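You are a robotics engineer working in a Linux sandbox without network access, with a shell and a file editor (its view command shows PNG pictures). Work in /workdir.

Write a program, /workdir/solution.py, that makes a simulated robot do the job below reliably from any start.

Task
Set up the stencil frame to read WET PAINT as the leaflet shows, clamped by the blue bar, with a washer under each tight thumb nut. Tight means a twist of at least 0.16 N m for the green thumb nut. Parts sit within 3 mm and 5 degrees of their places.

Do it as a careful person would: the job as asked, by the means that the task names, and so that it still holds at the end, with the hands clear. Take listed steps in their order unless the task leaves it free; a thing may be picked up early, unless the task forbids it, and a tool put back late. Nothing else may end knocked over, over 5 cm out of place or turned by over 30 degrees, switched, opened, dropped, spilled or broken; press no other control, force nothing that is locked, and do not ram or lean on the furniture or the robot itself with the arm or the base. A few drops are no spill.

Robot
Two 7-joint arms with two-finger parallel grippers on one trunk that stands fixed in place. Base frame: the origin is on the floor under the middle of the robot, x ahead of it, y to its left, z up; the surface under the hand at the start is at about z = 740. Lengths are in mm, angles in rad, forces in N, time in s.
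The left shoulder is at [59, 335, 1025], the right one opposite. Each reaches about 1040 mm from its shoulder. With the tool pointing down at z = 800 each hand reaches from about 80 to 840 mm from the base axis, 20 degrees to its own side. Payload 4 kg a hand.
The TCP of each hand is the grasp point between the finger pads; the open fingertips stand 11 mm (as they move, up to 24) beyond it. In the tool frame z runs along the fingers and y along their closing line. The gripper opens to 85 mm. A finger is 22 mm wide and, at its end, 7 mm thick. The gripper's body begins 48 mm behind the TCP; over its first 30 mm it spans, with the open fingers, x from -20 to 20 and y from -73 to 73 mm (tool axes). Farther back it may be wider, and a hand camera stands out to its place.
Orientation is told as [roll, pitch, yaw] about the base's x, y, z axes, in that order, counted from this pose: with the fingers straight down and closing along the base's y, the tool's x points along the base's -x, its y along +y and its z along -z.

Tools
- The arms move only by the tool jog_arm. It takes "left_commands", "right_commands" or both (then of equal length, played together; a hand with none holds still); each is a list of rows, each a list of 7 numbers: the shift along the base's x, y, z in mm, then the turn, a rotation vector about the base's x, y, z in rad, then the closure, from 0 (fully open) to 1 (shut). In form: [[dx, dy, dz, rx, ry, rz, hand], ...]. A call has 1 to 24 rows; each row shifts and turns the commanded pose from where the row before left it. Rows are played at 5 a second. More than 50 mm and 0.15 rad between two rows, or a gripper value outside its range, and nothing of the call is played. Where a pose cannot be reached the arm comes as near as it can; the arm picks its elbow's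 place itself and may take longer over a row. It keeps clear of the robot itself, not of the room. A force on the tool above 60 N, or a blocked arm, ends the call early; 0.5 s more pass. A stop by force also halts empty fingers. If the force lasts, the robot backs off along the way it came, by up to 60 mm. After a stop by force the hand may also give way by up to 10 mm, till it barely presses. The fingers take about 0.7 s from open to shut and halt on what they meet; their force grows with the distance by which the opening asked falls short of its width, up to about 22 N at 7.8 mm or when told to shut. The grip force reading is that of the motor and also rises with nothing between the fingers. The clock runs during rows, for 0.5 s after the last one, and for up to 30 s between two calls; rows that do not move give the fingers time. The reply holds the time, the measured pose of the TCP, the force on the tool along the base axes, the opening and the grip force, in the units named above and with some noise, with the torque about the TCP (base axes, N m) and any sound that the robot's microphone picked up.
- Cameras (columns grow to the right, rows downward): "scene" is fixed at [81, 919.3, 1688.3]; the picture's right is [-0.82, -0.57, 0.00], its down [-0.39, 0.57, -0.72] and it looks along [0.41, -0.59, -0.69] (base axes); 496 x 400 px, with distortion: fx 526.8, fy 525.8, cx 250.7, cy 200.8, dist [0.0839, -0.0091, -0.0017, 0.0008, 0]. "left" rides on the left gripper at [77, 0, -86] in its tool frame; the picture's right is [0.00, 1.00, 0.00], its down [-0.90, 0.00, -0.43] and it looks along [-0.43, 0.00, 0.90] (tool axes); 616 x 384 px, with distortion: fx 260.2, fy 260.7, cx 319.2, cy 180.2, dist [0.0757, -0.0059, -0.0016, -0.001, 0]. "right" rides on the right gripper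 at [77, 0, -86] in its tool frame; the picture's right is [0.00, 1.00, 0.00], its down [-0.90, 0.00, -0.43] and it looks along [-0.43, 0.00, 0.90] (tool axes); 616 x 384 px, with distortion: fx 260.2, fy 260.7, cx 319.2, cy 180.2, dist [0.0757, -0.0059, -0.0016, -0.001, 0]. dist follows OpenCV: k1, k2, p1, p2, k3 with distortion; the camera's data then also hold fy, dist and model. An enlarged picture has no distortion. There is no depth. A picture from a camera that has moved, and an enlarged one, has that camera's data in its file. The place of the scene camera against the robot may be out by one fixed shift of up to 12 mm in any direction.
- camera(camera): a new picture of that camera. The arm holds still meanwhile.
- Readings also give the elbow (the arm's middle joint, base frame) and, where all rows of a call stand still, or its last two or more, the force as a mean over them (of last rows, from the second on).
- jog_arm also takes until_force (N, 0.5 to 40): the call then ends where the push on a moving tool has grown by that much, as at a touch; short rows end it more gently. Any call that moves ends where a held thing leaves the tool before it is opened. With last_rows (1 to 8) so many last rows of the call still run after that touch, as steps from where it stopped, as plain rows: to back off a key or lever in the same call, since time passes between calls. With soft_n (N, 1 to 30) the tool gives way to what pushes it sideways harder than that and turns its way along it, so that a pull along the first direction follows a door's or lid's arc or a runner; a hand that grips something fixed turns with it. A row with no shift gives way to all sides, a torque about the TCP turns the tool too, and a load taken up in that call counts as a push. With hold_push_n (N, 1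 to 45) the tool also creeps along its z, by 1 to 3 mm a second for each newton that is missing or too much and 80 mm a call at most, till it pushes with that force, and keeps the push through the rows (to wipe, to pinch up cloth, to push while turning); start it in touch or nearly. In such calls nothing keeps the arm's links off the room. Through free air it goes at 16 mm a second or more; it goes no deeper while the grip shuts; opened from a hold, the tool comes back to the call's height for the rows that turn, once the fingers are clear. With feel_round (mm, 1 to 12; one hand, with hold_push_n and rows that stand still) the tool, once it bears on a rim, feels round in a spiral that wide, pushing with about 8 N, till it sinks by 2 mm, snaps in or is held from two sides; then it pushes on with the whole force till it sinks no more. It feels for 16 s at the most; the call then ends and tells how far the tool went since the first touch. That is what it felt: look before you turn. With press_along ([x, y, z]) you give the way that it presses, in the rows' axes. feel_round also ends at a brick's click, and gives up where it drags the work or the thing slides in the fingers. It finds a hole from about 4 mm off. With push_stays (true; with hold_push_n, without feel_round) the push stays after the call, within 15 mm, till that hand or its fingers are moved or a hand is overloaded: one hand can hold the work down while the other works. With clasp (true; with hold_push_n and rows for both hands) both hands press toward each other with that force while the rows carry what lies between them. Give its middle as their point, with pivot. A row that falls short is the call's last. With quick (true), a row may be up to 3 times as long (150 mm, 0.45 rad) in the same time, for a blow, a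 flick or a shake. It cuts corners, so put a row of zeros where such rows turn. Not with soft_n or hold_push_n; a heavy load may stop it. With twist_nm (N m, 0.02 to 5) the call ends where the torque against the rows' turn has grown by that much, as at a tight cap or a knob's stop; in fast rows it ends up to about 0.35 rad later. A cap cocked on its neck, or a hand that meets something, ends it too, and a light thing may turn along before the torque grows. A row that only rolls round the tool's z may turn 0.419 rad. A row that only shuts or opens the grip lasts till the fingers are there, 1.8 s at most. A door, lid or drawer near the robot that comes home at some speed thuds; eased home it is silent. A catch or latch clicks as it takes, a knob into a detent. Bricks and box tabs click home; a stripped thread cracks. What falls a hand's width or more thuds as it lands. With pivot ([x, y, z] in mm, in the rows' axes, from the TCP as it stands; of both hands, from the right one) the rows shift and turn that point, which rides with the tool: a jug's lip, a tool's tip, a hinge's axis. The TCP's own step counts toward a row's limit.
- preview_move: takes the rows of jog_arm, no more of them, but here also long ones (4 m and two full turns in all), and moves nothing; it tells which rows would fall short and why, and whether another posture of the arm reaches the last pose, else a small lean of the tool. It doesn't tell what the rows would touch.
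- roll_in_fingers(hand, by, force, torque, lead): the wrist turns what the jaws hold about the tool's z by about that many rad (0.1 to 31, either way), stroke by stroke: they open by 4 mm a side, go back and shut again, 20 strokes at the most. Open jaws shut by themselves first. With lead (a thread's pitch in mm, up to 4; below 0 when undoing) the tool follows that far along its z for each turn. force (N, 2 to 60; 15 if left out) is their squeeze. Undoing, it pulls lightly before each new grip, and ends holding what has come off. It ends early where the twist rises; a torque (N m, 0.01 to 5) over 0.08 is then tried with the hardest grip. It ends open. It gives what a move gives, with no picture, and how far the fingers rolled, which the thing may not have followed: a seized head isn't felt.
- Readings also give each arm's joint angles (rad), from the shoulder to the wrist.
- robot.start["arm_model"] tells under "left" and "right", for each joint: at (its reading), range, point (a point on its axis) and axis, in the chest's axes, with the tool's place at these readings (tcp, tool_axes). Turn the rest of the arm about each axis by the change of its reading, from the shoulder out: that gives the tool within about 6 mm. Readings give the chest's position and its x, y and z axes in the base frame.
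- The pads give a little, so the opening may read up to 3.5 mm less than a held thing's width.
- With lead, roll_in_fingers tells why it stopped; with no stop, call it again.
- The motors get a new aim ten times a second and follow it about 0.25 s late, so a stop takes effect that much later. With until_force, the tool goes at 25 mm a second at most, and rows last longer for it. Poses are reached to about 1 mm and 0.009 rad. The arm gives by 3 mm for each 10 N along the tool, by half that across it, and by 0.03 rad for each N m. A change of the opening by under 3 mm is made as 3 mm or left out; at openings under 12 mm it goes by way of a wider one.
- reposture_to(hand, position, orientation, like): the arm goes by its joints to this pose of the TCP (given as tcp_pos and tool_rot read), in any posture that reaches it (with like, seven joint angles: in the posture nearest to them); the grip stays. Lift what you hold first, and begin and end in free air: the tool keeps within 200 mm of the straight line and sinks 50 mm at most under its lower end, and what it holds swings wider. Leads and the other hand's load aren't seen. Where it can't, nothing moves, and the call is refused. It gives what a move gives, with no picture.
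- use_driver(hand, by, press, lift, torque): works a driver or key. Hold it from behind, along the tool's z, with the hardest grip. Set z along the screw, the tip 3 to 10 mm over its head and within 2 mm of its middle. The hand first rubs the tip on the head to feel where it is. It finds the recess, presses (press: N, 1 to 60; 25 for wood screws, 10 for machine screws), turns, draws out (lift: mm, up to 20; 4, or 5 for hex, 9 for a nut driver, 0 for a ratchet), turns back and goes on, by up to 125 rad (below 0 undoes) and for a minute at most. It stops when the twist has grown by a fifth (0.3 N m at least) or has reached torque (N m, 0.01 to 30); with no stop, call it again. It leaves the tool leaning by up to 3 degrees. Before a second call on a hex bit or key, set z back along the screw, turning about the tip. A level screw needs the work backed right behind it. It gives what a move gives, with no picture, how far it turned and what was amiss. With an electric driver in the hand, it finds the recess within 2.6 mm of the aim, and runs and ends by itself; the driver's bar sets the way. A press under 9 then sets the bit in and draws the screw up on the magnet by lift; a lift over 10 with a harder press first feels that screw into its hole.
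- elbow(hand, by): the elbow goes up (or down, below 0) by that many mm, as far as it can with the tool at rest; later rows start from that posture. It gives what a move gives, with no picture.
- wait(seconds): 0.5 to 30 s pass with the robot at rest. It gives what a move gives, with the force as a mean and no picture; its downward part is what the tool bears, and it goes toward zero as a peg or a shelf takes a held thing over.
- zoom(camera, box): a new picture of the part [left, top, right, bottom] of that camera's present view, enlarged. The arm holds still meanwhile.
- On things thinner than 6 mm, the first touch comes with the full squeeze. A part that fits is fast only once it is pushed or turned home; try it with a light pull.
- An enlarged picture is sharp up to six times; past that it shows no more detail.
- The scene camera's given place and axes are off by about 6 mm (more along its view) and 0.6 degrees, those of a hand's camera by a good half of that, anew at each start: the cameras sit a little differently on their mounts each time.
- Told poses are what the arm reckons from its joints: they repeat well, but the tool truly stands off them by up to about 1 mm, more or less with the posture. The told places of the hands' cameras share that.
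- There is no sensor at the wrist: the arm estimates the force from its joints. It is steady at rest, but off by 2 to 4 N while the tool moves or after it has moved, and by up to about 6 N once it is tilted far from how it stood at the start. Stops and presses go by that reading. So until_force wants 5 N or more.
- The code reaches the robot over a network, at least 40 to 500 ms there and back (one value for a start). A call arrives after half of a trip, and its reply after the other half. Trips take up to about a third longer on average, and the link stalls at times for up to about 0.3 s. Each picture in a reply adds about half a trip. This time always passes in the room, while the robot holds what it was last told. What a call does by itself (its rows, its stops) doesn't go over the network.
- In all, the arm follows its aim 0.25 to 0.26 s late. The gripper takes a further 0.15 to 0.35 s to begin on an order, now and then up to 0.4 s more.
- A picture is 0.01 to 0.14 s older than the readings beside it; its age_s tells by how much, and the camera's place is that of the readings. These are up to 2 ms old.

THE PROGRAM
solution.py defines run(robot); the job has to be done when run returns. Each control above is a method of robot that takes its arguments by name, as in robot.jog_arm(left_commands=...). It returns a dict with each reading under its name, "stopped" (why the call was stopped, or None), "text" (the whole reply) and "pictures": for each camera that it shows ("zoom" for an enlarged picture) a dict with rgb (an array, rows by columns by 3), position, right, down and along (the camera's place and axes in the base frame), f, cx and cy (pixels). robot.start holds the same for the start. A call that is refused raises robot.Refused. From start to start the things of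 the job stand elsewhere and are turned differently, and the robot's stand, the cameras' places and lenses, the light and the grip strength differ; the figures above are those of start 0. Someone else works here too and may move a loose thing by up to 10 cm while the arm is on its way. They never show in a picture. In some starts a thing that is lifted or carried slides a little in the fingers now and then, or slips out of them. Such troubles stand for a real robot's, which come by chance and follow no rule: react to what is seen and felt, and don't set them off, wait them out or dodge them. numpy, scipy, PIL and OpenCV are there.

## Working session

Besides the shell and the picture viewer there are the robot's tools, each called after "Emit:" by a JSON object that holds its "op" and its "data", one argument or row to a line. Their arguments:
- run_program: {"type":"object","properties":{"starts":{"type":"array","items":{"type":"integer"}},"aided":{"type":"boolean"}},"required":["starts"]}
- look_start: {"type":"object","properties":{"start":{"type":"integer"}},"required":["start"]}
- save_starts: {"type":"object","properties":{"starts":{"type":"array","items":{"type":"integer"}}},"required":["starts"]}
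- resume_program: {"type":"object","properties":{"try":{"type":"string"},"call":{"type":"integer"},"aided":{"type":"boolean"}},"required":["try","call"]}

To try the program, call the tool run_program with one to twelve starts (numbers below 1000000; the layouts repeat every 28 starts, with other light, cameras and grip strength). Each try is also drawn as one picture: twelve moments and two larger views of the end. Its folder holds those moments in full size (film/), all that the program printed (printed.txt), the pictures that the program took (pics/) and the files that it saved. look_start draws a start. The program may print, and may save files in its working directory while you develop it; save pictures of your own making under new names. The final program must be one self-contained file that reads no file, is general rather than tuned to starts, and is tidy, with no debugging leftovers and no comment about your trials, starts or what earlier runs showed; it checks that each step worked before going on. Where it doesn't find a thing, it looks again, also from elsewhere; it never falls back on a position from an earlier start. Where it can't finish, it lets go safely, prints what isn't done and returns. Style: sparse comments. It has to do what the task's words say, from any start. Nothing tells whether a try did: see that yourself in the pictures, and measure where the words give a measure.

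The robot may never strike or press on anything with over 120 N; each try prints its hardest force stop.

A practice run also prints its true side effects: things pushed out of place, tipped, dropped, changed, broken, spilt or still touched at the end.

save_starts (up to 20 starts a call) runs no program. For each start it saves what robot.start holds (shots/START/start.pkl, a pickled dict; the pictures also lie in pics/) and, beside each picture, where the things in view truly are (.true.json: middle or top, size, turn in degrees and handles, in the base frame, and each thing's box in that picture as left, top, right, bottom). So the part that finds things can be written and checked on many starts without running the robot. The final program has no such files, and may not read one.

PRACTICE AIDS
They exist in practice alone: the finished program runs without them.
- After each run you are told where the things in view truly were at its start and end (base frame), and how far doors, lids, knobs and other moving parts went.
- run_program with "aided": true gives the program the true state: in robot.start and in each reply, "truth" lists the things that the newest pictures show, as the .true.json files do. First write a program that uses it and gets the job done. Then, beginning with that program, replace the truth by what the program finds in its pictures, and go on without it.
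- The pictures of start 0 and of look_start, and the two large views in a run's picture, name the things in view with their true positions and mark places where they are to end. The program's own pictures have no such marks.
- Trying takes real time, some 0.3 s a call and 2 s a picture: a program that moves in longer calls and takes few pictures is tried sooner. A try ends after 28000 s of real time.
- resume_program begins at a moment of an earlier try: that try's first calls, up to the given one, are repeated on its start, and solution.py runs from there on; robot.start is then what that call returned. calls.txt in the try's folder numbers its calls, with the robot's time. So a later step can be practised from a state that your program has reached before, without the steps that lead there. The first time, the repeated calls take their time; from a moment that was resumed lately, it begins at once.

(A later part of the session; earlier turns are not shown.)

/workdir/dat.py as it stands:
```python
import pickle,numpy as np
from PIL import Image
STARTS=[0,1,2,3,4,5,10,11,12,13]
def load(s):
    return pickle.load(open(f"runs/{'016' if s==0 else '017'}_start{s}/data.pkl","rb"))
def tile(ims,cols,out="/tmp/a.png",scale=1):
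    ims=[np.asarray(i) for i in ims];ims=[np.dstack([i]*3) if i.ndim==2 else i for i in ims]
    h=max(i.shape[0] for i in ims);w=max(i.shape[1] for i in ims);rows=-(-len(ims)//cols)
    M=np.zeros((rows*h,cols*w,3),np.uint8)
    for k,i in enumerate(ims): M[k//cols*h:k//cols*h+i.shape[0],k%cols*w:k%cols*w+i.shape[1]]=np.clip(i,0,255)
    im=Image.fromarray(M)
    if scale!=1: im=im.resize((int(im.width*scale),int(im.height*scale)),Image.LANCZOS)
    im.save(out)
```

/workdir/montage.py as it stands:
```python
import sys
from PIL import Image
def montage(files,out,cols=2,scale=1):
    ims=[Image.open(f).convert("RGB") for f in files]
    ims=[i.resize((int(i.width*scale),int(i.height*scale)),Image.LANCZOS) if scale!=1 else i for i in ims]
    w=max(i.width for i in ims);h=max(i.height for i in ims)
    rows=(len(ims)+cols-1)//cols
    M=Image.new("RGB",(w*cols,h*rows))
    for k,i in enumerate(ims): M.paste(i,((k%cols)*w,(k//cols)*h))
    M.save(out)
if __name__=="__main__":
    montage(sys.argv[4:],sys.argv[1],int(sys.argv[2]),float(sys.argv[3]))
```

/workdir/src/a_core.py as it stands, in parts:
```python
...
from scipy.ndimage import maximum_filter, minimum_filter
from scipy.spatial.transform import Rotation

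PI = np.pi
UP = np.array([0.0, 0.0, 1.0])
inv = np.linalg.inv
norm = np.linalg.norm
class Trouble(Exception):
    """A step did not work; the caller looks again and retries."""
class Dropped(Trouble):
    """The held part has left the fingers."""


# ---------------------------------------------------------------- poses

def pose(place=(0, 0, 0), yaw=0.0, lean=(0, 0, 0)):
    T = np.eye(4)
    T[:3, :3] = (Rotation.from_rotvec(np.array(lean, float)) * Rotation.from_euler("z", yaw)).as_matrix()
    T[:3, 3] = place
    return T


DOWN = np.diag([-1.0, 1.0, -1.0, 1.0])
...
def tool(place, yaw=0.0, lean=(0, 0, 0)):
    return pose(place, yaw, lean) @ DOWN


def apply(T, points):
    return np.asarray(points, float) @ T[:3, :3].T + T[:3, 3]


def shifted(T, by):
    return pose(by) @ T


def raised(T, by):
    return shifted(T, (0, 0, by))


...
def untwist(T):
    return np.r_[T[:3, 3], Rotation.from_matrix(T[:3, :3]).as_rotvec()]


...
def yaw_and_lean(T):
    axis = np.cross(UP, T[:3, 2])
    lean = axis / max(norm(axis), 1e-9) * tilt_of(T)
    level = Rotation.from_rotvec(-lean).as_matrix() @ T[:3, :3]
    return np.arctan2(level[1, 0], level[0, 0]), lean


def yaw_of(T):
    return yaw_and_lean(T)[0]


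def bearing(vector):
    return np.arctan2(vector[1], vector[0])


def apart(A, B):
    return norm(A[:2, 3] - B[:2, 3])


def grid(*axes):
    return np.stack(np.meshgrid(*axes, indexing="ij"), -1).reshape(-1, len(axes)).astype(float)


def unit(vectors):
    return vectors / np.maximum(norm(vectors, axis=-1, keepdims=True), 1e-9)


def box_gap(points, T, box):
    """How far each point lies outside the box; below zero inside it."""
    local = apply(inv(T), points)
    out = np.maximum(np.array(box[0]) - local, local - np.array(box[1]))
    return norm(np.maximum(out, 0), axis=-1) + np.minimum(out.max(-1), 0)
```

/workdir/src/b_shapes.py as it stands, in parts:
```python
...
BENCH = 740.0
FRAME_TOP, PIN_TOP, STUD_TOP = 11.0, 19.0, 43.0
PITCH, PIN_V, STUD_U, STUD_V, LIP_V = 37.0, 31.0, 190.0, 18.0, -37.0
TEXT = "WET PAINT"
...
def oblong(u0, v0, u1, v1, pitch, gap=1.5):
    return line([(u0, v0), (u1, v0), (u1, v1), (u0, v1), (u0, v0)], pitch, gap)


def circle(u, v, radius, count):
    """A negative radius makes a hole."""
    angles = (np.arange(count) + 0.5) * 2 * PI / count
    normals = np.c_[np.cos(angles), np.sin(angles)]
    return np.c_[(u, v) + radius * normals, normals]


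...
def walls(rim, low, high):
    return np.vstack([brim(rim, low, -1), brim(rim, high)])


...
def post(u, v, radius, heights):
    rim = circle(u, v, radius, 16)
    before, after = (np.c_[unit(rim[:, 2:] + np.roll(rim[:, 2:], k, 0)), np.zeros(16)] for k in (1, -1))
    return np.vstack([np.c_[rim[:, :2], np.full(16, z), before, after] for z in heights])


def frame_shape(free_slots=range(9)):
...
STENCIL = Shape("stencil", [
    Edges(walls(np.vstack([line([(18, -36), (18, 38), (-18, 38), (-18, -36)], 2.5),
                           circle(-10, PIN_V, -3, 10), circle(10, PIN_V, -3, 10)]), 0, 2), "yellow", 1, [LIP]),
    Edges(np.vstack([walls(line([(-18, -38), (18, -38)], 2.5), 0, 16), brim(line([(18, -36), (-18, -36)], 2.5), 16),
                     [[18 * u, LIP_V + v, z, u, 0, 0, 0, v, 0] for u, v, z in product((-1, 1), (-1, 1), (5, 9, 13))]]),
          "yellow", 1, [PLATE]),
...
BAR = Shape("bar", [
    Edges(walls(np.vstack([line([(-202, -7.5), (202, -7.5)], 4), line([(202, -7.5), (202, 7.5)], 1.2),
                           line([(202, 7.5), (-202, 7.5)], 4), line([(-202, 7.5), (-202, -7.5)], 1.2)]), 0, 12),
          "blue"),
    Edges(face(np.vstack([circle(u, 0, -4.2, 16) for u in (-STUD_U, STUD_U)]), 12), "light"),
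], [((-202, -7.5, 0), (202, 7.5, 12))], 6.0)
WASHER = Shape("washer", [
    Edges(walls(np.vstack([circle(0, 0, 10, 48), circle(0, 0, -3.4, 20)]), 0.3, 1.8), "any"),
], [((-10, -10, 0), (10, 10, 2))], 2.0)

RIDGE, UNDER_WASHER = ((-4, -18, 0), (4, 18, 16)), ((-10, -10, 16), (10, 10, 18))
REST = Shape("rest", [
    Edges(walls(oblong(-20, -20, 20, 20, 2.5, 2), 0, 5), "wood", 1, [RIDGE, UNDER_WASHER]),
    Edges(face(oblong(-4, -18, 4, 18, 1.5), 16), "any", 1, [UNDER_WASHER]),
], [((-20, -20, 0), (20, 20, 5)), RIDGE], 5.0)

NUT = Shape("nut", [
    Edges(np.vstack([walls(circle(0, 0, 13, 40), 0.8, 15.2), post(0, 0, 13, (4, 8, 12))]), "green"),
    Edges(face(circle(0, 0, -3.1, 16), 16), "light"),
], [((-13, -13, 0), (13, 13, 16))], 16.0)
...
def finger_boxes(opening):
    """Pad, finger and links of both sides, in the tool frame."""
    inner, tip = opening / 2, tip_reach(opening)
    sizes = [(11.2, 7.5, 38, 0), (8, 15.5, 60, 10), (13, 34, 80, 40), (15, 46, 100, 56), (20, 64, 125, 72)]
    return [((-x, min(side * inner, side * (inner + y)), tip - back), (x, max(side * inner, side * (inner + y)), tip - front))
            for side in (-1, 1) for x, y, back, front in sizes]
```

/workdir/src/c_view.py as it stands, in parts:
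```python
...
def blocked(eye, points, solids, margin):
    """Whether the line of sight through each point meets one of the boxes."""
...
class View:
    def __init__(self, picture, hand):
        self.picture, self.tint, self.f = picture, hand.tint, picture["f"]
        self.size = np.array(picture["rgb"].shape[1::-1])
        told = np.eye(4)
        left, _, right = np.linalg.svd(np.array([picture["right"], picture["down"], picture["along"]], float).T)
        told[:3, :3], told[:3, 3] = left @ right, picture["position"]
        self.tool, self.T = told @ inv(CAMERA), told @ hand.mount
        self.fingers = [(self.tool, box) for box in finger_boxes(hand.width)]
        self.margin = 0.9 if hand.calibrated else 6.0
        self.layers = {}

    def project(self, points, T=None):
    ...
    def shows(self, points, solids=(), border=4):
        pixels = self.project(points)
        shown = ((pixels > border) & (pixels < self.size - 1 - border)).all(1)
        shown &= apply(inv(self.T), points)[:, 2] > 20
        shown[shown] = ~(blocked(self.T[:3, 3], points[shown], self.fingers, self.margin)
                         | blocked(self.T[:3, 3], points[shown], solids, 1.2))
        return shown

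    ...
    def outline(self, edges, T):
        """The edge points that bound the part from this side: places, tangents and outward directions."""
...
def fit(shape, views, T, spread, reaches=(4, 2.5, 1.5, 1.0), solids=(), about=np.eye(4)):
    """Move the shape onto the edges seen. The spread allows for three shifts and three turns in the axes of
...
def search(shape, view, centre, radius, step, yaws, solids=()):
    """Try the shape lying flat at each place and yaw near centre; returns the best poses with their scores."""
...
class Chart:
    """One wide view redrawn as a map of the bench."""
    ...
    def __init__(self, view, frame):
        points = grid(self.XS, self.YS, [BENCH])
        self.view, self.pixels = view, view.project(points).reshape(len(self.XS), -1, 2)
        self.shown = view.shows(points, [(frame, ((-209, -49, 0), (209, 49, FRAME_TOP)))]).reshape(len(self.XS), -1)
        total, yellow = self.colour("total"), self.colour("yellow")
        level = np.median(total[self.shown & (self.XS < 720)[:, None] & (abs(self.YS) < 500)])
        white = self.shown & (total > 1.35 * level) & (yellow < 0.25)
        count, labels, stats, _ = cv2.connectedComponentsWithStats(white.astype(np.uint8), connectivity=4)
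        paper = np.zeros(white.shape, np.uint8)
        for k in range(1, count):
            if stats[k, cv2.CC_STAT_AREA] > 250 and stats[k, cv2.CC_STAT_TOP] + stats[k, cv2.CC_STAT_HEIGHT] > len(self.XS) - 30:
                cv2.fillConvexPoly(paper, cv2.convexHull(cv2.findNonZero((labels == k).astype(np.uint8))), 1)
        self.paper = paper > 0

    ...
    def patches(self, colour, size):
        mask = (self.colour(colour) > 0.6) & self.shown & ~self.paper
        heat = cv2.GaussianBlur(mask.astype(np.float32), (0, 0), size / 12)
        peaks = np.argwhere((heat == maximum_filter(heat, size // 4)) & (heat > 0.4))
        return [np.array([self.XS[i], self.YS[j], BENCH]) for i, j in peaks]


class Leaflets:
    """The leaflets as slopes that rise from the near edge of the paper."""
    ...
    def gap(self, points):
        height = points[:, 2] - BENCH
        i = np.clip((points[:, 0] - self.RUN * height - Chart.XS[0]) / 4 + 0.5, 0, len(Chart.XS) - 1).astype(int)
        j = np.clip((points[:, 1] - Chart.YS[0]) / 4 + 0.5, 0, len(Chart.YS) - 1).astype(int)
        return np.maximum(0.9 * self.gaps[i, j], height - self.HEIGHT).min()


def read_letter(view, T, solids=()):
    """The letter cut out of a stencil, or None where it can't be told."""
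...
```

View /tmp/a.png

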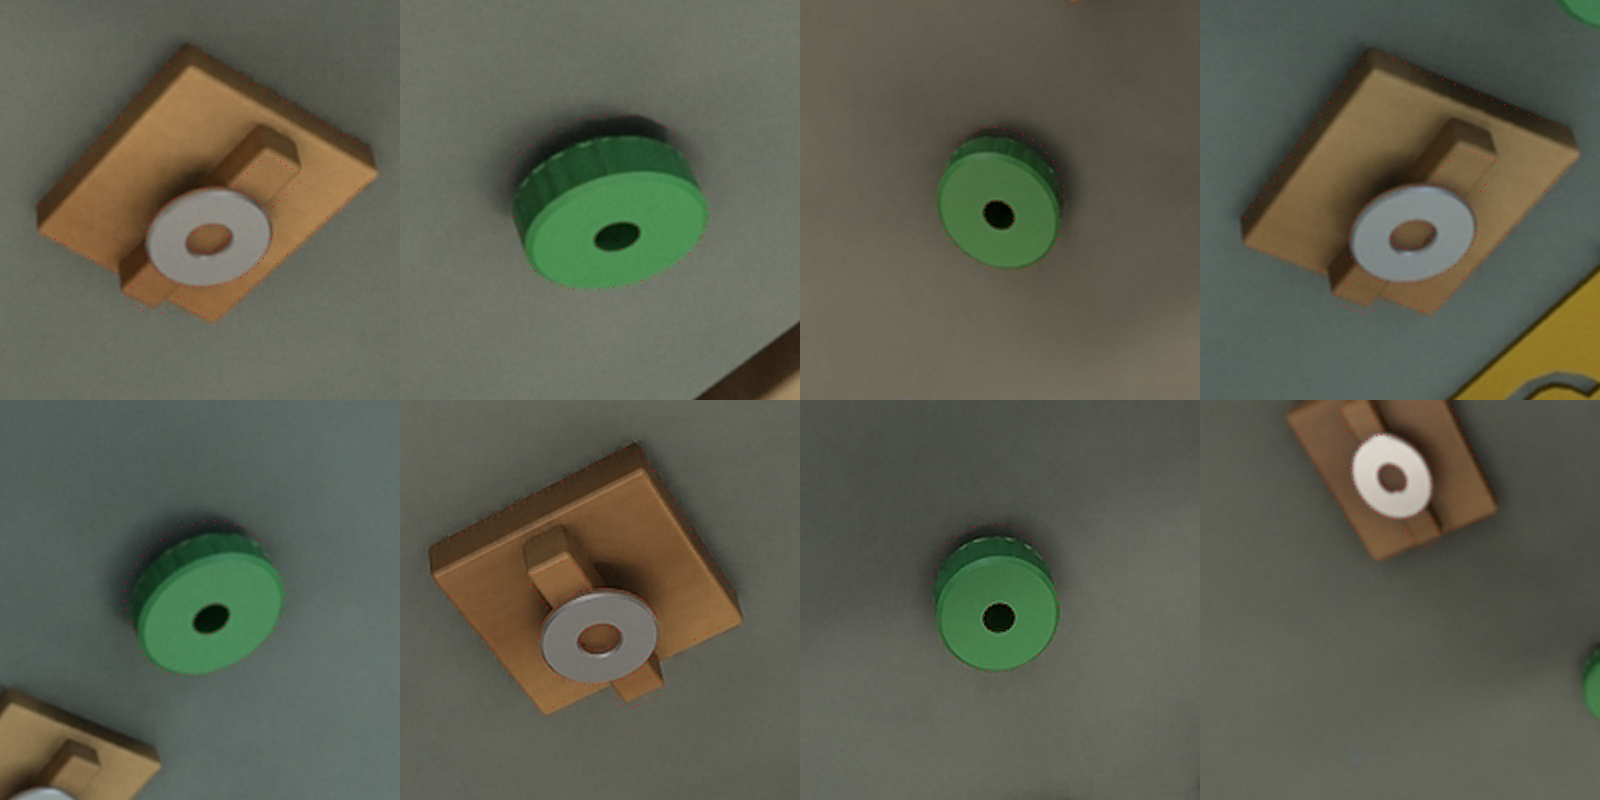

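```bash
cd /workdir; git init -q . 2>/dev/null; mv src/b_hand.py /tmp/old_hand.py; python - <<'E'
p="src/b_shapes.py";s=open(p).read()
s=s.replace('''((-4, -18, 0), (4, 18, 16))''','''((-4, -17, 0), (4, 17, 16))''').replace("oblong(-4, -18, 4, 18, 1.5)","oblong(-4, -17, 4, 17, 1.5)")
s=s.replace("2.5, 2), 0, 5)","2.5, 2), 0, 6)").replace("(20, 20, 5)), RIDGE], 5.0)","(20, 20, 6)), RIDGE], 6.0)")
s=s.replace("walls(circle(0, 0, 13, 40), 0.8, 15.2), post(0, 0, 13, (4, 8, 12))","walls(circle(0, 0, 12.8, 40), 6.4, 15.4), post(0, 0, 13, (9, 13))")
s+='''
def box_points(box, pitch=25.0):
    return grid(*[np.linspace(a, b, int((b - a) / pitch) + 2) for a, b in zip(*box)])


def finger_points(opening):
    pad, finger, _, _, _, other_pad, other_finger, _, _, _ = finger_boxes(opening)
    return np.vstack([box_points(box, 7.0) for box in (pad, finger, other_pad, other_finger)])


def hand_points(opening):
    """The outside of fingers, links, camera and wrist, in the tool frame."""
    links = [(x, side * (y + opening / 4), z) for x, side, (y, z) in
             product((-14, 14), (-1, 1), ((12, 24), (20, 10), (32, -18), (46, -42), (62, -62), (62, -100)))]
    wrist = [np.c_[circle(0, 0, 46, 12)[:, :2], np.full(12, z)] for z in range(-100, -360, -35)]
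    return np.vstack([links, box_points(((50, -24, -120), (100, 24, -82))), *wrist])

'''
open(p,"w").write(s)
E
cat > src/d_hand.py <<'E'

# ---------------------------------------------------------------- arms

class Hand:
    def __init__(self, robot, name):
        self.robot, self.name = robot, name
        self.side = 1 if name == "left" else -1
        self.mount, self.tint, self.calibrated = np.eye(4), np.ones(3), False
        self.frame = self.view = None  # the stencil frame's pose as this hand reckons it, and its last picture
        self.part = self.grip = self.held_width = None
        self.opening = 0.0
        self.read(robot.start)
        joints = np.array(robot.start["arm_model"][name]["point"])
        self.shoulder = joints[1] + robot.start["chest position"]
        self.span = norm(joints[3] - joints[1]) + norm(joints[5] - joints[3])
        self.wrist = norm(joints[5] - robot.start["arm_model"][name]["tcp"])

    def read(self, reply):
        self.T = np.eye(4)
        self.T[:3, :3] = Rotation.from_euler("xyz", reply[self.name + "_tool_rot"]).as_matrix()
        self.T[:3, 3] = reply[self.name + "_tcp_pos"]
        self.T = self.T @ DOWN
        self.width = reply[self.name + "_gripper_width"]
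        self.roll = PI - reply[self.name + "_joint angles"][6]
        return reply["stopped"]

    def angles(self, T):
        """Yaw, on the branch that the wrist can take; lean; and how far the wrist is rolled from its stop."""
        yaw, lean = yaw_and_lean(T @ DOWN)
        heading = bearing(apply(T, (0, 0, -self.wrist)) - self.shoulder)
        roll = self.side * (yaw - heading) % (2 * PI)
        if T is self.T:
            roll += 2 * PI * np.round((self.roll - roll) / (2 * PI))
        return heading + self.side * roll, lean, roll

    def reaches(self, T, spare=14.0):
        stretch = norm(apply(T, (0, 0, -self.wrist)) - self.shoulder)
        return 280 < stretch < self.span - spare and 0.3 < self.angles(T)[2] < 2 * PI - 0.45

    def upright(self, place, roll, lean=(0, 0, 0)):
        return tool(place, bearing(np.array(place) - self.shoulder) + self.side * roll, lean)

    def path(self, start, goal, step=40.0, turn=0.14):
        (yaw0, lean0, _), (yaw1, lean1, _) = self.angles(start), self.angles(goal)
        shift = goal[:3, 3] - start[:3, 3]
        count = int(max(norm(shift) / step, np.hypot(yaw1 - yaw0, norm(lean0) + norm(lean1)) / turn
                        if abs(yaw1 - yaw0) > turn else np.hypot(yaw1 - yaw0, norm(lean1 - lean0)) / turn)) + 1
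        way = []
        for s in np.linspace(0, 1, count + 1):
            yaw, first, last = yaw0 + s * (yaw1 - yaw0), lean0, lean1
            if self.part:  # the lean turns along, which keeps the part level
                first, last = apply(pose(yaw=yaw - yaw0), lean0), apply(pose(yaw=yaw - yaw1), lean1)
            way.append(tool(start[:3, 3] + s * shift, yaw, first + s * (last - first)))
        return way

    def jog(self, steps, **options):
        """Play steps of six numbers; True if they ended at a touch that was asked for."""
        rows = [[*map(float, step), float(1 - self.opening / 85)] for step in steps]
        for first in range(0, len(rows), 24):
            stop = self.read(self.robot.jog_arm(**{self.name + "_commands": rows[first:first + 24]}, **options))
            if self.part and not 0.5 < self.width / self.held_width < 2.5:
                self.part.T = self.T @ self.grip
                raise Dropped("the %s has left the fingers" % self.part.name)
            if stop and "as much as was asked" in stop:
                return True
            if stop and "left the tool" not in stop:
                raise Trouble(stop)
            if stop:
                break
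        return False

    def move(self, goal, step=40.0, turn=0.14, **options):
        for _ in range(3):
            way = self.path(self.T, goal, step, turn)
            steps = [np.r_[b[:3, 3] - a[:3, 3], untwist(b @ inv(a))[3:]] for a, b in zip(way, way[1:])]
            if self.jog(steps + [np.zeros(6)], **options):
                return True
            miss = untwist(inv(goal) @ self.T)
            if norm(miss[:3]) < 4 and norm(miss[3:]) < 0.03:
                return False
        raise Trouble("the %s arm can't reach the pose" % self.name)

    def settle(self, goal, points=((0, 0, 0),), within=0.4, tries=8):
        """Work against the joints' dead band till the given tool points stand where the goal has them."""
        for _ in range(tries):
            miss = apply(goal, points) - apply(self.T, points)
            if norm(miss[:, :2], axis=1).max() < within and abs(miss[:, 2]).max() < 3 * within:
                return
            turn = untwist(goal @ inv(self.T))[3:]
            lever = apply(self.T, points).mean(0) - self.T[:3, 3]
            gain = 0.55 if abs(miss).max() < 2.5 else 0.85
            self.jog([gain * np.r_[miss.mean(0) - np.cross(turn, lever), turn]])
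            within *= 1.07

    def rise(self, by):
        self.jog([np.r_[0, 0, by / 3, 0, 0, 0]] * 3)

    def open(self, width):
        self.part, self.opening = None, width
        self.jog([np.zeros(6)])

    def look(self):
        self.view = View(self.robot.camera(camera=self.name)["pictures"][self.name], self)
        self.T = self.view.tool
        return self.view

    def zoom(self, middle, radius):
        """Enlarge the part of the last view round this point."""
        pixels, size = self.view.project(middle + radius * grid([-1, 1], [-1, 1], [0])), self.view.size
        half = size / 2 * np.clip((np.ptp(pixels, axis=0) / size).max(), 1 / 6, 1)
        centre = np.clip(self.view.project(middle), half, size - half)
        box = [int(round(v)) for v in np.r_[centre - half, centre + half]]
        return View(self.robot.zoom(camera=self.name, box=box)["pictures"]["zoom"], self)

E
cat > src/e_bench.py <<'E'

# ---------------------------------------------------------------- knowing the bench

CRUISE = BENCH + STUD_TOP + 9
ALL_YAWS = np.radians(np.arange(0, 360, 5.0))
FLAT = [3, 3, 0.4, 0.004, 0.004, 0.08]
LOOSE = [4, 4, 6, 0.12, 0.12, 0.1]
NEEDED = [*TEXT, "bar", "washer", "washer", "nut", "nut"]


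class Part:
    def __init__(self, shape, T, key=None, rest=None):
        self.shape, self.T, self.rest = shape, T, rest
        self.key = shape.name if key is None else key
        self.name = shape.name if key is None else "%s stencil" % (key.strip() or "blank")
        self.seat = None  # its pose in the frame, once it is there

    def solids(self):
        own = [(self.T, box) for box in self.shape.boxes]
        return own if self.rest is None or self.seat is not None else own + [(self.rest, box) for box in REST.boxes]


class Bench:
    """Where the frame, the parts and the leaflets are, and how the hands get about among them."""

    def __init__(self, robot):
        self.robot = robot
        self.hands = [Hand(robot, "left"), Hand(robot, "right")]
        self.parts, self.charts, self.leaflets = [], [], None

    def other(self, hand):
        return self.hands[hand is self.hands[0]]

    def solids(self, but=None):
        return [solid for part in self.parts if part is not but for solid in part.solids()]

    def seated(self, shape):
        return [part for part in self.parts if part.shape is shape and part.seat is not None]

    # -------- getting about

    def headroom(self, hand, T):
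        """The gap between the leaflets and the hand with its load."""
        points = hand_points(hand.opening)
        if hand.part:
            points = np.vstack([points] + [apply(hand.grip, box_points(box)) for box in hand.part.shape.boxes])
        return self.leaflets.gap(apply(T, points)) if self.leaflets else np.inf

    def park(self, hand):
        home = hand.upright((330, 430 * hand.side, 1040), PI / 2)
        if apart(hand.T, home) > 20:
            self.fly(hand, home)

    def travel(self, hand, goal):
        self.park(self.other(hand))
        self.fly(hand, goal)

    def fly(self, hand, goal):
        """Go above everything on the bench, backing off from the leaflets where the straight way is tight."""
        points = finger_points(max(hand.opening, hand.width))
        if hand.part:
            points = np.vstack([points] + [apply(hand.grip, box_points(box)) for box in hand.part.shape.boxes])
        long_load = hand.part and hand.part.shape is BAR
        lifts = [max(0, CRUISE + (12 if long_load else 0) - apply(T, points)[:, 2].min()) for T in (hand.T, goal)]
        if lifts[0] > 2:
            hand.move(raised(hand.T, lifts[0]), step=20)
        stops = [raised(goal, lifts[1])]
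        gaps = [self.headroom(hand, T) for T in hand.path(hand.T, stops[0])]
        if min(gaps) < min(20, gaps[0] - 1, gaps[-1] - 1):
            limit = self.leaflets.front.min() - 115
            stops = [shifted(T, (min(0, limit - T[0, 3]), 0, 0)) for T in (hand.T, stops[0])] + stops
        for stop in stops + [goal]:
            if norm(untwist(inv(stop) @ hand.T) * [1, 1, 1, 100, 100, 100]) > 3:
                hand.move(stop, *((25, 0.08) if long_load else ()))

    def vantage(self, place, aim, hands=None, spin=None, beside=None):
        """A hand, and a pose for it that has the place at the given point of its tool frame."""
        options = []
        for hand, roll, lean, side in product(hands or self.hands, np.arange(0.5, 5.8, 0.4), (0, 0.25, 0.5), (-1, 1)):
            out = unit((place - hand.shoulder) * (1, 1, 0))
            T = hand.upright(place, roll, lean * np.cross(out, UP)) @ pose(-np.array(aim) * (1, side, 1))
            if not hand.reaches(T, 25) or self.headroom(hand, T) < 25:
                continue
            if beside is not None and cdist(apply(T, hand_points(0)), apply(beside, hand_points(15))).min() < 70:
                continue
            cost = 4 * lean + apart(T, hand.T) / 150 + abs(roll - (hand.roll if spin is None else spin))
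            options.append((cost, hand, T))
        if not options:
            raise Trouble("no pose to look from")
        return min(options, key=lambda option: option[0])[1:]

    # -------- the frame

    def frame_edges(self):
        filled = [round(part.seat[0, 3] / PITCH) + 4 for part in self.seated(STENCIL)]
        return frame_shape([slot for slot in range(len(TEXT)) if slot not in filled])

    def frame_moved(self, hand, T):
        """Take up a new measure of the frame for both hands and for all that sits in it."""
        shift = T @ inv(hand.frame)
        for each in self.hands:
            if each.frame is not None:
                each.frame = pose((*apply(shift, each.frame[:3, 3])[:2], BENCH), yaw_of(shift @ each.frame))
        for part in self.parts:
            if part.seat is not None:
                part.T = T @ part.seat

    def see_frame(self, hand, views, solids=()):
        """The frame's pose in close views of it."""
        shape, best = self.frame_edges(), None
        solids = [solid for part in self.parts if part.seat is not None for solid in part.solids()] + list(solids)
        for shift in (0, -4, 4):
            found = fit(shape, views, hand.frame @ pose((shift, 0, 0)), [3, 3, 1.2, 0.006, 0.006, 0.015],
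                        (5, 3, 2, 1.2, 1), solids, pose(apply(inv(hand.frame), hand.T[:3, 3]) * (1, 0, 0)))
            if best is None or found.quality > best.quality + 0.02:
                best = found
        note("frame", hand, views, [(shape, best)], solids, inv(hand.frame) @ best.T)
        if best.quality < 0.6:
            raise FrameLost("the frame isn't where it was")
        self.frame_moved(hand, best.T)
        return best.T

    def find_frame(self, hand):
        """Search for the frame from one high place after another."""
        shape = frame_shape([])
        known = next((each.frame for each in (hand, self.other(hand)) if each.frame is not None), None)
        places = [(440, 100 * hand.side), (560, 100 * hand.side), (440, 330 * hand.side), (440, -80 * hand.side), (330, 0)]
        yaws = np.radians(np.arange(0, 360, 2.0))
        if known is not None:
            places.insert(0, (min(known[0, 3] - 70, 540), hand.side * max(hand.side * known[1, 3], -110)))
            yaws = yaw_of(known) + np.radians(np.arange(-60, 60, 2.0))
        for x, y in places:
            self.travel(hand, hand.upright((x, y, 1010), 0.5))
            view = hand.look()
            if not hand.calibrated:
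                colour = np.median(view.picture["rgb"][:200, 100:520].reshape(-1, 3), axis=0)
                hand.tint = view.tint = colour / colour.mean()
            for _, T in search(shape, view, (x + 80, y, BENCH), 330, 4.0, yaws, self.solids())[:2]:
                found = fit(shape, [view], T, [8, 8, 0.5 if hand.calibrated else 6, 0.005, 0.005, 0.03],
                            (10, 7, 4, 2.5, 2), self.solids())
                note("find frame", hand, [view], [(shape, found)], (), found.T)
                if found.quality > 0.75 and found.seen > 0.3:
                    return found.T
        raise Trouble("the stencil frame is nowhere to be seen")

    def calibrate(self, hand):
        """Find how the camera sits on the hand, from views of the frame with the wrist rolled."""
        for _ in range(3):
            frame = self.find_frame(hand)
            spots = apply(frame, [(u, 0, 0) for u in (-150, 150)])
            spot = spots[norm(spots - hand.shoulder, axis=1).argmin()]
            views = []
            for roll in (0.6, 2.2, 3.8, 5.4):
                self.travel(hand, hand.upright((*spot[:2], 890), roll))
                views.append(hand.look())
            frame[2, 3] = BENCH
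            found = fit(frame_shape(), views, frame, [8, 8, 0.3, 0.005, 0.005, 0.03, 5, 5, 5, 0.01, 0.01, 0.01],
                        (14, 10, 7, 4, 2.5, 1.5, 1, 1))
            note("calibrate", hand, views, [(frame_shape(), found)], (), found.mount)
            if found.quality > 0.75:
                hand.mount, hand.calibrated = found.mount, True
                hand.frame = pose((*found.T[:2, 3], BENCH), yaw_of(found.T))
                return
        raise Trouble("the %s camera can't be checked against the frame" % hand.name)

    # -------- the parts

    def examine(self, hand, shape, place, radius, yaws=ALL_YAWS):
        """The part of this shape near the place in the hand's last view, or None."""
        view, first = hand.view, REST if shape is WASHER else shape
        solids = [solid for part in self.parts if part.seat is not None for solid in part.solids()]
        yaws = [0.0] if shape is NUT else yaws
        for score, T in search(first, view, place, radius, 1.5, yaws, solids)[:1]:
            if score < 0.33:
                continue
            close = view
            if shape is not STENCIL or norm(view.T[:3, 3] - T[:3, 3]) > 240:
                close = hand.zoom(T[:3, 3] + 8 * UP, 55 if shape is STENCIL else 35)
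            if shape is WASHER:
                T = max(search(REST, close, T[:3, 3], 5, 0.8, yaw_of(T) + grid([0, PI / 2], ALL_YAWS[:5] / 2 - 0.09).sum(1))
                        or [(0, T)], key=lambda option: option[0])[1]
            found = fit(first, [close], T, FLAT, solids=solids)
            note("examine %.2f" % score, hand, [close], [(first, found)], solids, found.T)
            if found.quality < 0.6 or found.seen < 0.5:
                continue
            if shape is STENCIL:
                letter = read_letter(close, found.T, solids)
                return None if letter is None else Part(shape, found.T, letter)
            if shape is NUT:
                return Part(shape, found.T)
            for _, T in search(WASHER, close, found.T[:3, 3] + 16 * UP, 9, 0.5, [yaw_of(found.T)])[:1]:
                washer = fit(WASHER, [close], T, [2, 2, 0.4, 0.004, 0.004, 0.001], (1.5, 1, 0.7))
                if washer.quality > 0.75:
                    return Part(WASHER, washer.T, rest=found.T)
        return None

    def examine_bar(self, view, place, radius):
        for _, T in search(BAR, view, place, radius, 4.0, np.radians(np.arange(0, 180, 1.5)))[:1]:
            for _, T in search(BAR, view, T[:3, 3], 30, 2.0, yaw_of(T) + np.radians(np.arange(-2, 2.1, 0.5)))[:1]:
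                found = fit(BAR, [view], T, [8, 3, 0.4, 0.004, 0.002, 0.03], (8, 5, 3, 2))
                note("bar", None, [view], [(BAR, found)], (), found.T)
                if found.quality > 0.7 and found.seen > 0.6:
                    return Part(BAR, found.T)
        return None

    def record(self, part):
        self.parts = [known for known in self.parts if known.seat is not None
                      or not (part.shape is known.shape and (part.shape is BAR or apart(known.T, part.T) < 20))] + [part]

    def missing(self):
        keys = [part.key for part in self.parts]
        return [key for key in set(NEEDED) if keys.count(key) < NEEDED.count(key)]

    def scan(self, hand):
        """Take a wide view and record the parts in it that aren't known yet."""
        chart = Chart(hand.look(), hand.frame)
        self.charts.append(chart)
        self.leaflets = Leaflets(self.charts)
        for shape, colour, size in ((STENCIL, "yellow", 36), (WASHER, "wood", 28), (NUT, "green", 24)):
            for place in chart.patches(colour, size):
                if (norm(place - hand.frame[:3, 3]) < 560
                        and not any(box_gap(place + 2 * UP, *solid) < 9 for solid in self.solids())):
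                    part = self.examine(hand, shape, place, 30)
                    if part:
                        self.record(part)
        if "bar" in self.missing():
            part = self.examine_bar(chart.view, np.r_[hand.T[:2, 3], BENCH], 300)
            if part:
                self.record(part)

    def survey(self, hand, offset=0.0):
        for y in ((430, 100) if hand.side > 0 else (-230,)):
            for x, lean in ((380, 0.0), (560, -0.3))[::1 if y > 0 and y < 300 else -1]:
                self.travel(hand, hand.upright((x - abs(offset) / 2, y + offset, 1030), 0.4 + abs(offset) / 200, (0, lean, 0)))
                self.scan(hand)

    def hunt(self, key, near):
        """Look for a part, first round the place where it last was, then all over the bench."""
        for spin in (None, 1.0, 4.2) if near is not None else ():
            hand, T = self.vantage(np.r_[near[:2], BENCH], (15, 0, 200), spin=spin)
            hand.opening = 0.0
            self.travel(hand, T)
            self.scan(hand)
            if key not in self.missing():
                return
        for offset, hand in product((80, -80), self.hands):
            self.survey(hand, offset)
            if key not in self.missing():
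                return

E
python - <<'E'
p="/workdir/src/a_core.py";s=open(p).read()
s=s.replace("from scipy.spatial.transform","from scipy.spatial.distance import cdist\nfrom scipy.spatial.transform")
s=s.replace('''    """The held part has left the fingers."""
''','''    """The held part has left the fingers."""


class FrameLost(Trouble):
    """The frame doesn't show where it is expected."""
''')
open(p,"w").write(s)
p="/workdir/src/c_view.py";s=open(p).read()
s=s.replace('''        self.shown = view.shows(points, [(frame, ((-209, -49, 0), (209, 49, FRAME_TOP)))]).reshape(len(self.XS), -1)
''','''        self.shown = view.shows(points).reshape(len(self.XS), -1)
        on_frame = blocked(view.T[:3, 3], points, [(frame, ((-206, -46, 0), (206, 46, FRAME_TOP)))], 5)
''').replace("white = self.shown & (total","white = self.shown & ~on_frame.reshape(self.shown.shape) & (total")
open(p,"w").write(s)
E
cat > src/y_debug.py <<'E'

import pickle, time
_N = [0]
def show(T):
    x = untwist(T)
    return "(%.1f %.1f %.1f | %.2f %.2f %.2f)" % (*x[:3], *np.degrees(yaw_and_lean(T)[1][:2]), np.degrees(yaw_of(T)))
def note(tag, hand, views, items, solids, T):
    _N[0] += 1
    print("  #%d %s %s %s %s" % (_N[0], tag, hand.name[0] if hand else "", " ".join("%s q%.2f s%.2f" % (s.name, f.quality, f.seen) for s, f in items), show(T)), flush=True)
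    ims = []
    for view in views:
        im = view.picture["rgb"].copy()
        for shape, f in items:
            home = view.T
            view.T = home @ f.mount
            for e in shape.edges:
                P = view.outline(e, f.T)[0]
                for x, y in view.project(P[view.shows(P, solids)]):
                    im[int(round(y)), int(round(x))] = (255, 0, 0)
            view.T = home
        ims.append(im[:384])
    cv2.imwrite("n%03d.jpg" % _N[0], np.hstack(ims)[..., ::-1], [cv2.IMWRITE_JPEG_QUALITY, 92])
    pickle.dump(([(v.picture, v.T, v.tool, v.tint, v.fingers) for v in views], [(s.name, f.T) for s, f in items], solids), open("n%03d.pkl" % _N[0], "wb"))
def log(*a):
    print(*a, flush=True)
E
cat > /tmp/z.py <<'E'
def run(robot):
    b=Bench(robot)
    for hand in b.hands:
        b.calibrate(hand); b.survey(hand)
    print("missing",b.missing(),time.process_time())
    for p in b.parts: print(repr(p.key),show(p.T))
    pickle.dump(([(p.shape.name,p.key,p.T,p.rest) for p in b.parts],b.leaflets.front,b.leaflets.gaps,[(h.frame,h.mount,h.tint) for h in b.hands]),open("state.pkl","wb"))
E
cat src/[a-e]_*.py src/y_debug.py /tmp/z.py > solution.py; df -h . | tail -1
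```

```text
/dev/vda        252G  1.9G   80G   3% /
```

Emit:
{"op": "run_program", "data": {
  "starts": [6,8]
}}

```text
start 6: the program ran to its end; ended at 85 s after 52 calls; force stops 0; side effects: none; picture: runs/020_start6/film.png
truly, at the start (base frame, mm): stencil frame middle [554.0, 76.0, 761.0], turned -90.0 degrees; letter stencil middle [661.0, -106.0, 748.0], turned -96.0 degrees; letter stencil middle [693.0, 169.0, 748.0], turned -94.0 degrees; letter stencil middle [816.0, -266.0, 748.0], turned -15.0 degrees; blank stencil middle [680.0, 48.0, 748.0], turned -92.0 degrees; letter stencil middle [700.0, 368.0, 748.0], turned -93.0 degrees; letter stencil middle [687.0, -222.0, 748.0], turned -100.0 degrees; letter stencil middle [705.0, 111.0, 748.0], turned -88.0 degrees; letter stencil middle [684.0, 265.0, 748.0], turned -124.0 degrees; letter stencil middle [664.0, -34.0, 748.0], turned -71.0 degrees; blue clamp bar middle [381.0, -56.0, 746.0], turned 80.0 degrees; steel washer middle [550.0, 369.0, 757.0], turned 108.0 degrees; steel washer middle [599.0, -207.0, 757.0], turned 70.0 degrees; green thumb nut middle [353.0, 261.0, 748.0], turned 178.0 degrees; green thumb nut middle [507.0, -184.0, 748.0], turned 141.0 degrees; orange end disc middle [520.0, -390.0, 745.0], turned 90.0 degrees
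truly, at the end (base frame, mm): stencil frame middle [554.0, 76.0, 761.0], turned -90.0 degrees; letter stencil middle [661.0, -106.0, 748.0], turned -96.0 degrees; letter stencil middle [693.0, 169.0, 748.0], turned -94.0 degrees; letter stencil middle [816.0, -266.0, 748.0], turned -15.0 degrees; blank stencil middle [680.0, 48.0, 748.0], turned -92.0 degrees; letter stencil middle [700.0, 368.0, 748.0], turned -93.0 degrees; letter stencil middle [687.0, -222.0, 748.0], turned -100.0 degrees; letter stencil middle [705.0, 111.0, 748.0], turned -88.0 degrees; letter stencil middle [684.0, 265.0, 748.0], turned -124.0 degrees; letter stencil middle [664.0, -34.0, 748.0], turned -71.0 degrees; blue clamp bar middle [381.0, -56.0, 746.0], turned 80.0 degrees; steel washer middle [550.0, 369.0, 757.0], turned 108.0 degrees; steel washer middle [599.0, -207.0, 757.0], turned 70.0 degrees; green thumb nut middle [353.0, 261.0, 748.0], turned 178.0 degrees; green thumb nut middle [507.0, -184.0, 748.0], turned 141.0 degrees; orange end disc middle [520.0, -390.0, 745.0], turned 90.0 degrees
  #1 find frame l frame q0.99 s0.88 (553.5 81.8 736.5 | 0.32 -0.11 -89.40)
  #2 calibrate l frame q0.99 s0.51 (0.4 2.1 -2.7 | -0.05 -0.58 -0.26)
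  #3 examine 0.70 l stencil q0.95 s1.00 (685.8 266.1 740.0 | 0.53 0.56 -123.65)
  #4 examine 0.61 l stencil q0.95 s1.00 (701.8 369.5 739.9 | -0.06 0.64 -92.82)
  #5 examine 0.51 l stencil q0.96 s0.83 (695.4 169.7 739.9 | 0.03 0.06 -93.98)
  #6 examine 0.50 l rest q0.89 s0.86 (551.2 368.9 740.6 | 0.12 0.10 108.24)
  #7 examine 0.60 l rest q0.35 s1.00 (523.9 -390.0 740.1 | -0.09 -0.00 112.21)
  #8 examine 0.63 l rest q0.87 s0.90 (601.6 -206.2 740.1 | -0.07 -0.78 -109.84)
  #9 examine 0.78 l nut q0.87 s1.00 (509.1 -182.4 740.4 | 0.02 0.02 -0.16)
  #10 bar  bar q0.99 s1.00 (382.9 -55.6 739.9 | 0.03 -0.04 80.53)
  #11 examine 0.63 l stencil q1.00 s1.00 (663.0 -105.7 739.9 | -0.07 -0.13 -95.72)
  #12 examine 0.62 l stencil q0.99 s1.00 (665.6 -33.7 740.1 | 0.04 -0.15 -70.53)
  #13 examine 0.60 l stencil q0.99 s1.00 (680.7 48.1 740.3 | -0.22 0.24 -91.96)
  #14 examine 0.59 l stencil q0.96 s1.00 (690.7 -221.9 740.1 | -0.14 -0.14 -99.54)
  #15 examine 0.58 l stencil q0.98 s1.00 (705.7 112.2 740.1 | -0.12 0.46 -87.39)
  #16 examine 0.50 l stencil q0.95 s1.00 (820.6 -266.1 739.9 | 0.03 -0.35 -14.53)
  #17 find frame r frame q0.98 s0.94 (548.5 75.0 744.3 | -0.07 -0.08 -89.74)
  #18 calibrate r frame q1.00 s0.50 (-2.5 3.5 6.9 | 0.03 0.31 -0.07)
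  #19 examine 0.52 r rest q0.19 s1.00 (520.5 -389.8 739.7 | -0.02 -0.03 -157.75)
  #20 examine 0.54 r rest q0.22 s1.00 (523.7 -393.2 740.1 | -0.04 0.04 137.80)
missing ['nut'] 6.052000497
'N' (685.8 266.1 740.0 | 0.53 0.56 -123.65)
'P' (701.8 369.5 739.9 | -0.06 0.64 -92.82)
'E' (695.4 169.7 739.9 | 0.03 0.06 -93.98)
'washer' (551.1 369.0 756.2 | 0.03 0.03 108.24)
'washer' (601.1 -205.5 755.9 | 0.02 0.09 -109.84)
'nut' (509.1 -182.4 740.4 | 0.02 0.02 -0.16)
'bar' (382.9 -55.6 739.9 | 0.03 -0.04 80.53)
'W' (663.0 -105.7 739.9 | -0.07 -0.13 -95.72)
'T' (665.6 -33.7 740.1 | 0.04 -0.15 -70.53)
' ' (680.7 48.1 740.3 | -0.22 0.24 -91.96)
'A' (690.7 -221.9 740.1 | -0.14 -0.14 -99.54)
'I' (705.7 112.2 740.1 | -0.12 0.46 -87.39)
'T' (820.6 -266.1 739.9 | 0.03 -0.35 -14.53)

start 8: the program ran to its end; ended at 97 s after 53 calls; force stops 0; side effects: none; picture: runs/020_start8/film.png
truly, at the start (base frame, mm): stencil frame middle [615.0, 203.0, 761.0], turned -90.0 degrees; letter stencil middle [739.0, 58.0, 748.0], turned -90.0 degrees; letter stencil middle [733.0, 361.0, 748.0], turned -85.0 degrees; letter stencil middle [737.0, -69.0, 748.0], turned -111.0 degrees; blank stencil middle [719.0, 195.0, 748.0], turned -88.0 degrees; letter stencil middle [714.0, 528.0, 748.0], turned 21.0 degrees; letter stencil middle [735.0, 3.0, 748.0], turned -89.0 degrees; letter stencil middle [734.0, 249.0, 748.0], turned -90.0 degrees; letter stencil middle [733.0, 436.0, 748.0], turned -107.0 degrees; letter stencil middle [734.0, 118.0, 748.0], turned -83.0 degrees; blue clamp bar middle [541.0, 235.0, 746.0], turned -89.0 degrees; steel washer middle [597.0, 454.0, 757.0], turned 99.0 degrees; steel washer middle [637.0, -90.0, 757.0], turned 86.0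 degrees; green thumb nut middle [519.0, 518.0, 748.0], turned 142.0 degrees; green thumb nut middle [467.0, 46.0, 748.0], turned -67.0 degrees; orange end disc middle [570.0, -240.0, 745.0], turned 90.0 degrees
truly, at the end (base frame, mm): stencil frame middle [615.0, 203.0, 761.0], turned -90.0 degrees; letter stencil middle [739.0, 58.0, 748.0], turned -90.0 degrees; letter stencil middle [733.0, 361.0, 748.0], turned -85.0 degrees; letter stencil middle [737.0, -69.0, 748.0], turned -111.0 degrees; blank stencil middle [719.0, 195.0, 748.0], turned -88.0 degrees; letter stencil middle [714.0, 528.0, 748.0], turned 21.0 degrees; letter stencil middle [735.0, 3.0, 748.0], turned -89.0 degrees; letter stencil middle [734.0, 249.0, 748.0], turned -90.0 degrees; letter stencil middle [733.0, 436.0, 748.0], turned -107.0 degrees; letter stencil middle [734.0, 118.0, 748.0], turned -83.0 degrees; blue clamp bar middle [541.0, 235.0, 746.0], turned -89.0 degrees; steel washer middle [597.0, 454.0, 757.0], turned 99.0 degrees; steel washer middle [637.0, -90.0, 757.0], turned 86.0 degrees; green thumb nut middle [519.0, 518.0, 748.0], turned 142.0 degrees; green thumb nut middle [467.0, 46.0, 748.0], turned -67.0 degrees; orange end disc middle [570.0, -240.0, 745.0], turned 90.0 degrees
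  #1 find frame l frame q0.97 s0.61 (611.5 208.6 741.0 | 0.08 0.16 -90.30)
  #2 calibrate l frame q1.00 s0.47 (-4.2 0.9 2.6 | -0.14 -0.05 -0.50)
  #3 examine 0.51 l stencil q0.97 s1.00 (713.5 528.1 739.4 | -0.24 0.21 21.18)
  #4 examine 0.53 l stencil q0.96 s1.00 (733.9 435.9 739.8 | 0.16 0.31 -106.84)
  #5 examine 0.64 l stencil q0.94 s1.00 (723.0 194.8 739.8 | -0.26 0.35 -87.68)
  #6 examine 0.64 l stencil q0.94 s1.00 (736.7 249.4 739.9 | -0.29 0.37 -89.59)
  #7 examine 0.57 l stencil q0.98 s1.00 (734.5 361.5 739.9 | -0.28 0.72 -85.03)
  #8 examine 0.41 l stencil q0.94 s0.75 (738.1 118.1 739.9 | 0.13 0.03 -82.84)
  #9 examine 0.64 l rest q0.98 s1.00 (597.5 453.1 740.4 | -0.15 -0.23 99.47)
  #10 bar  bar q0.94 s0.78 (543.6 237.8 740.0 | -0.02 -0.00 91.09)
  #11 examine 0.56 l rest q0.27 s1.00 (572.7 -237.6 740.1 | -0.19 -0.06 126.78)
  #12 examine 0.74 l nut q1.00 s1.00 (466.9 46.8 740.6 | 0.00 -0.06 1.69)
  #13 examine 0.53 l stencil q0.98 s1.00 (738.9 58.6 740.1 | -0.26 0.58 -89.92)
  #14 examine 0.56 l stencil q0.98 s1.00 (738.1 -68.5 740.1 | -0.11 0.45 -110.51)
  #15 examine 0.53 l stencil q0.97 s1.00 (735.8 3.8 740.0 | -0.27 0.38 -88.52)
  #16 examine 0.50 l rest q0.25 s1.00 (573.7 -242.5 740.1 | -0.11 -0.06 107.59)
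  #17 examine 0.75 l rest q0.88 s1.00 (639.2 -90.6 740.2 | -0.30 -0.42 86.32)
  #18 find frame r frame q0.98 s0.94 (616.7 203.7 739.9 | 0.02 0.15 -90.52)
  #19 calibrate r frame q1.00 s0.52 (1.3 -2.9 -0.0 | -0.21 0.01 -0.01)
  #20 examine 0.51 r rest q0.23 s1.00 (571.5 -237.9 740.4 | -0.07 -0.06 136.27)
missing ['nut'] 7.098564273
'P' (713.5 528.1 739.4 | -0.24 0.21 21.18)
'N' (733.9 435.9 739.8 | 0.16 0.31 -106.84)
' ' (723.0 194.8 739.8 | -0.26 0.35 -87.68)
'I' (736.7 249.4 739.9 | -0.29 0.37 -89.59)
'E' (734.5 361.5 739.9 | -0.28 0.72 -85.03)
'T' (738.1 118.1 739.9 | 0.13 0.03 -82.84)
'washer' (597.2 452.8 756.2 | 0.01 -0.05 99.47)
'bar' (543.6 237.8 740.0 | -0.02 -0.00 91.09)
'nut' (466.9 46.8 740.6 | 0.00 -0.06 1.69)
'W' (738.9 58.6 740.1 | -0.26 0.58 -89.92)
'T' (738.1 -68.5 740.1 | -0.11 0.45 -110.51)
'A' (735.8 3.8 740.0 | -0.27 0.38 -88.52)
'washer' (638.8 -89.9 756.1 | -0.08 0.10 86.32)
```

```bash
cd /workdir; ls runs/020_start6/pics | grep png | tr '\n' ' '; ls runs/020_start8/pics | grep png| tr '\n' ' '; grep -n camera runs/020_start6/calls.txt | tr '\n' ';'
```

```text
000_left.png 000_right.png 000_scene.png 005_left.png 008_left.png 010_left.png 013_left.png 015_left.png 019_left.png 020_zoom.png 021_zoom.png 022_zoom.png 023_zoom.png 026_left.png 028_left.png 029_zoom.png 030_zoom.png 032_zoom.png 034_left.png 035_zoom.png 036_zoom.png 037_zoom.png 038_zoom.png 040_zoom.png 041_zoom.png 045_right.png 048_right.png 050_right.png 053_right.png 055_right.png 059_right.png 060_zoom.png 063_right.png 064_zoom.png 000_left.png 000_right.png 000_scene.png 006_left.png 008_left.png 011_left.png 013_left.png 016_left.png 020_left.png 021_zoom.png 022_zoom.png 023_zoom.png 025_zoom.png 026_zoom.png 027_zoom.png 028_zoom.png 030_left.png 034_left.png 035_zoom.png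 036_zoom.png 038_left.png 039_zoom.png 040_zoom.png 042_zoom.png 043_zoom.png 044_zoom.png 048_right.png 051_right.png 053_right.png 056_right.png 058_right.png 063_right.png 064_zoom.png 067_right.png 4:4 10.4 s camera;6:6 13.6 s camera;8:8 17.3 s camera;10:10 21.0 s camera;12:12 24.7 s camera;15:15 33.6 s camera;21:21 38.3 s camera;23:23 42.0 s camera;28:28 46.4 s camera;37:37 58.0 s camera;39:39 60.8 s camera;41:41 64.5 s camera;43:43 68.3 s camera;45:45 72.1 s camera;48:48 81.2 s camera;51:51 84.2 s camera;
```

```bash
cd /workdir; a=runs/020_start6/pics; b=runs/020_start8/pics; python montage.py /tmp/a.png 3 1 $a/019_left.png $a/026_left.png $a/028_left.png $b/020_left.png $b/030_left.png runs/020_start6/n002.jpg; python -c "
from PIL import Image
im=Image.open('runs/020_start6/n002.jpg');print(im.size)
import sys;sys.path.insert(0,'.')
from dat import *
f=['$a/019_left.png','$a/026_left.png','$a/028_left.png','$b/020_left.png','$b/030_left.png']
tile([Image.open(x).convert('RGB') for x in f]+[im.crop((616,0,1232,384))],3)"
```

```text
(2464, 384)
```

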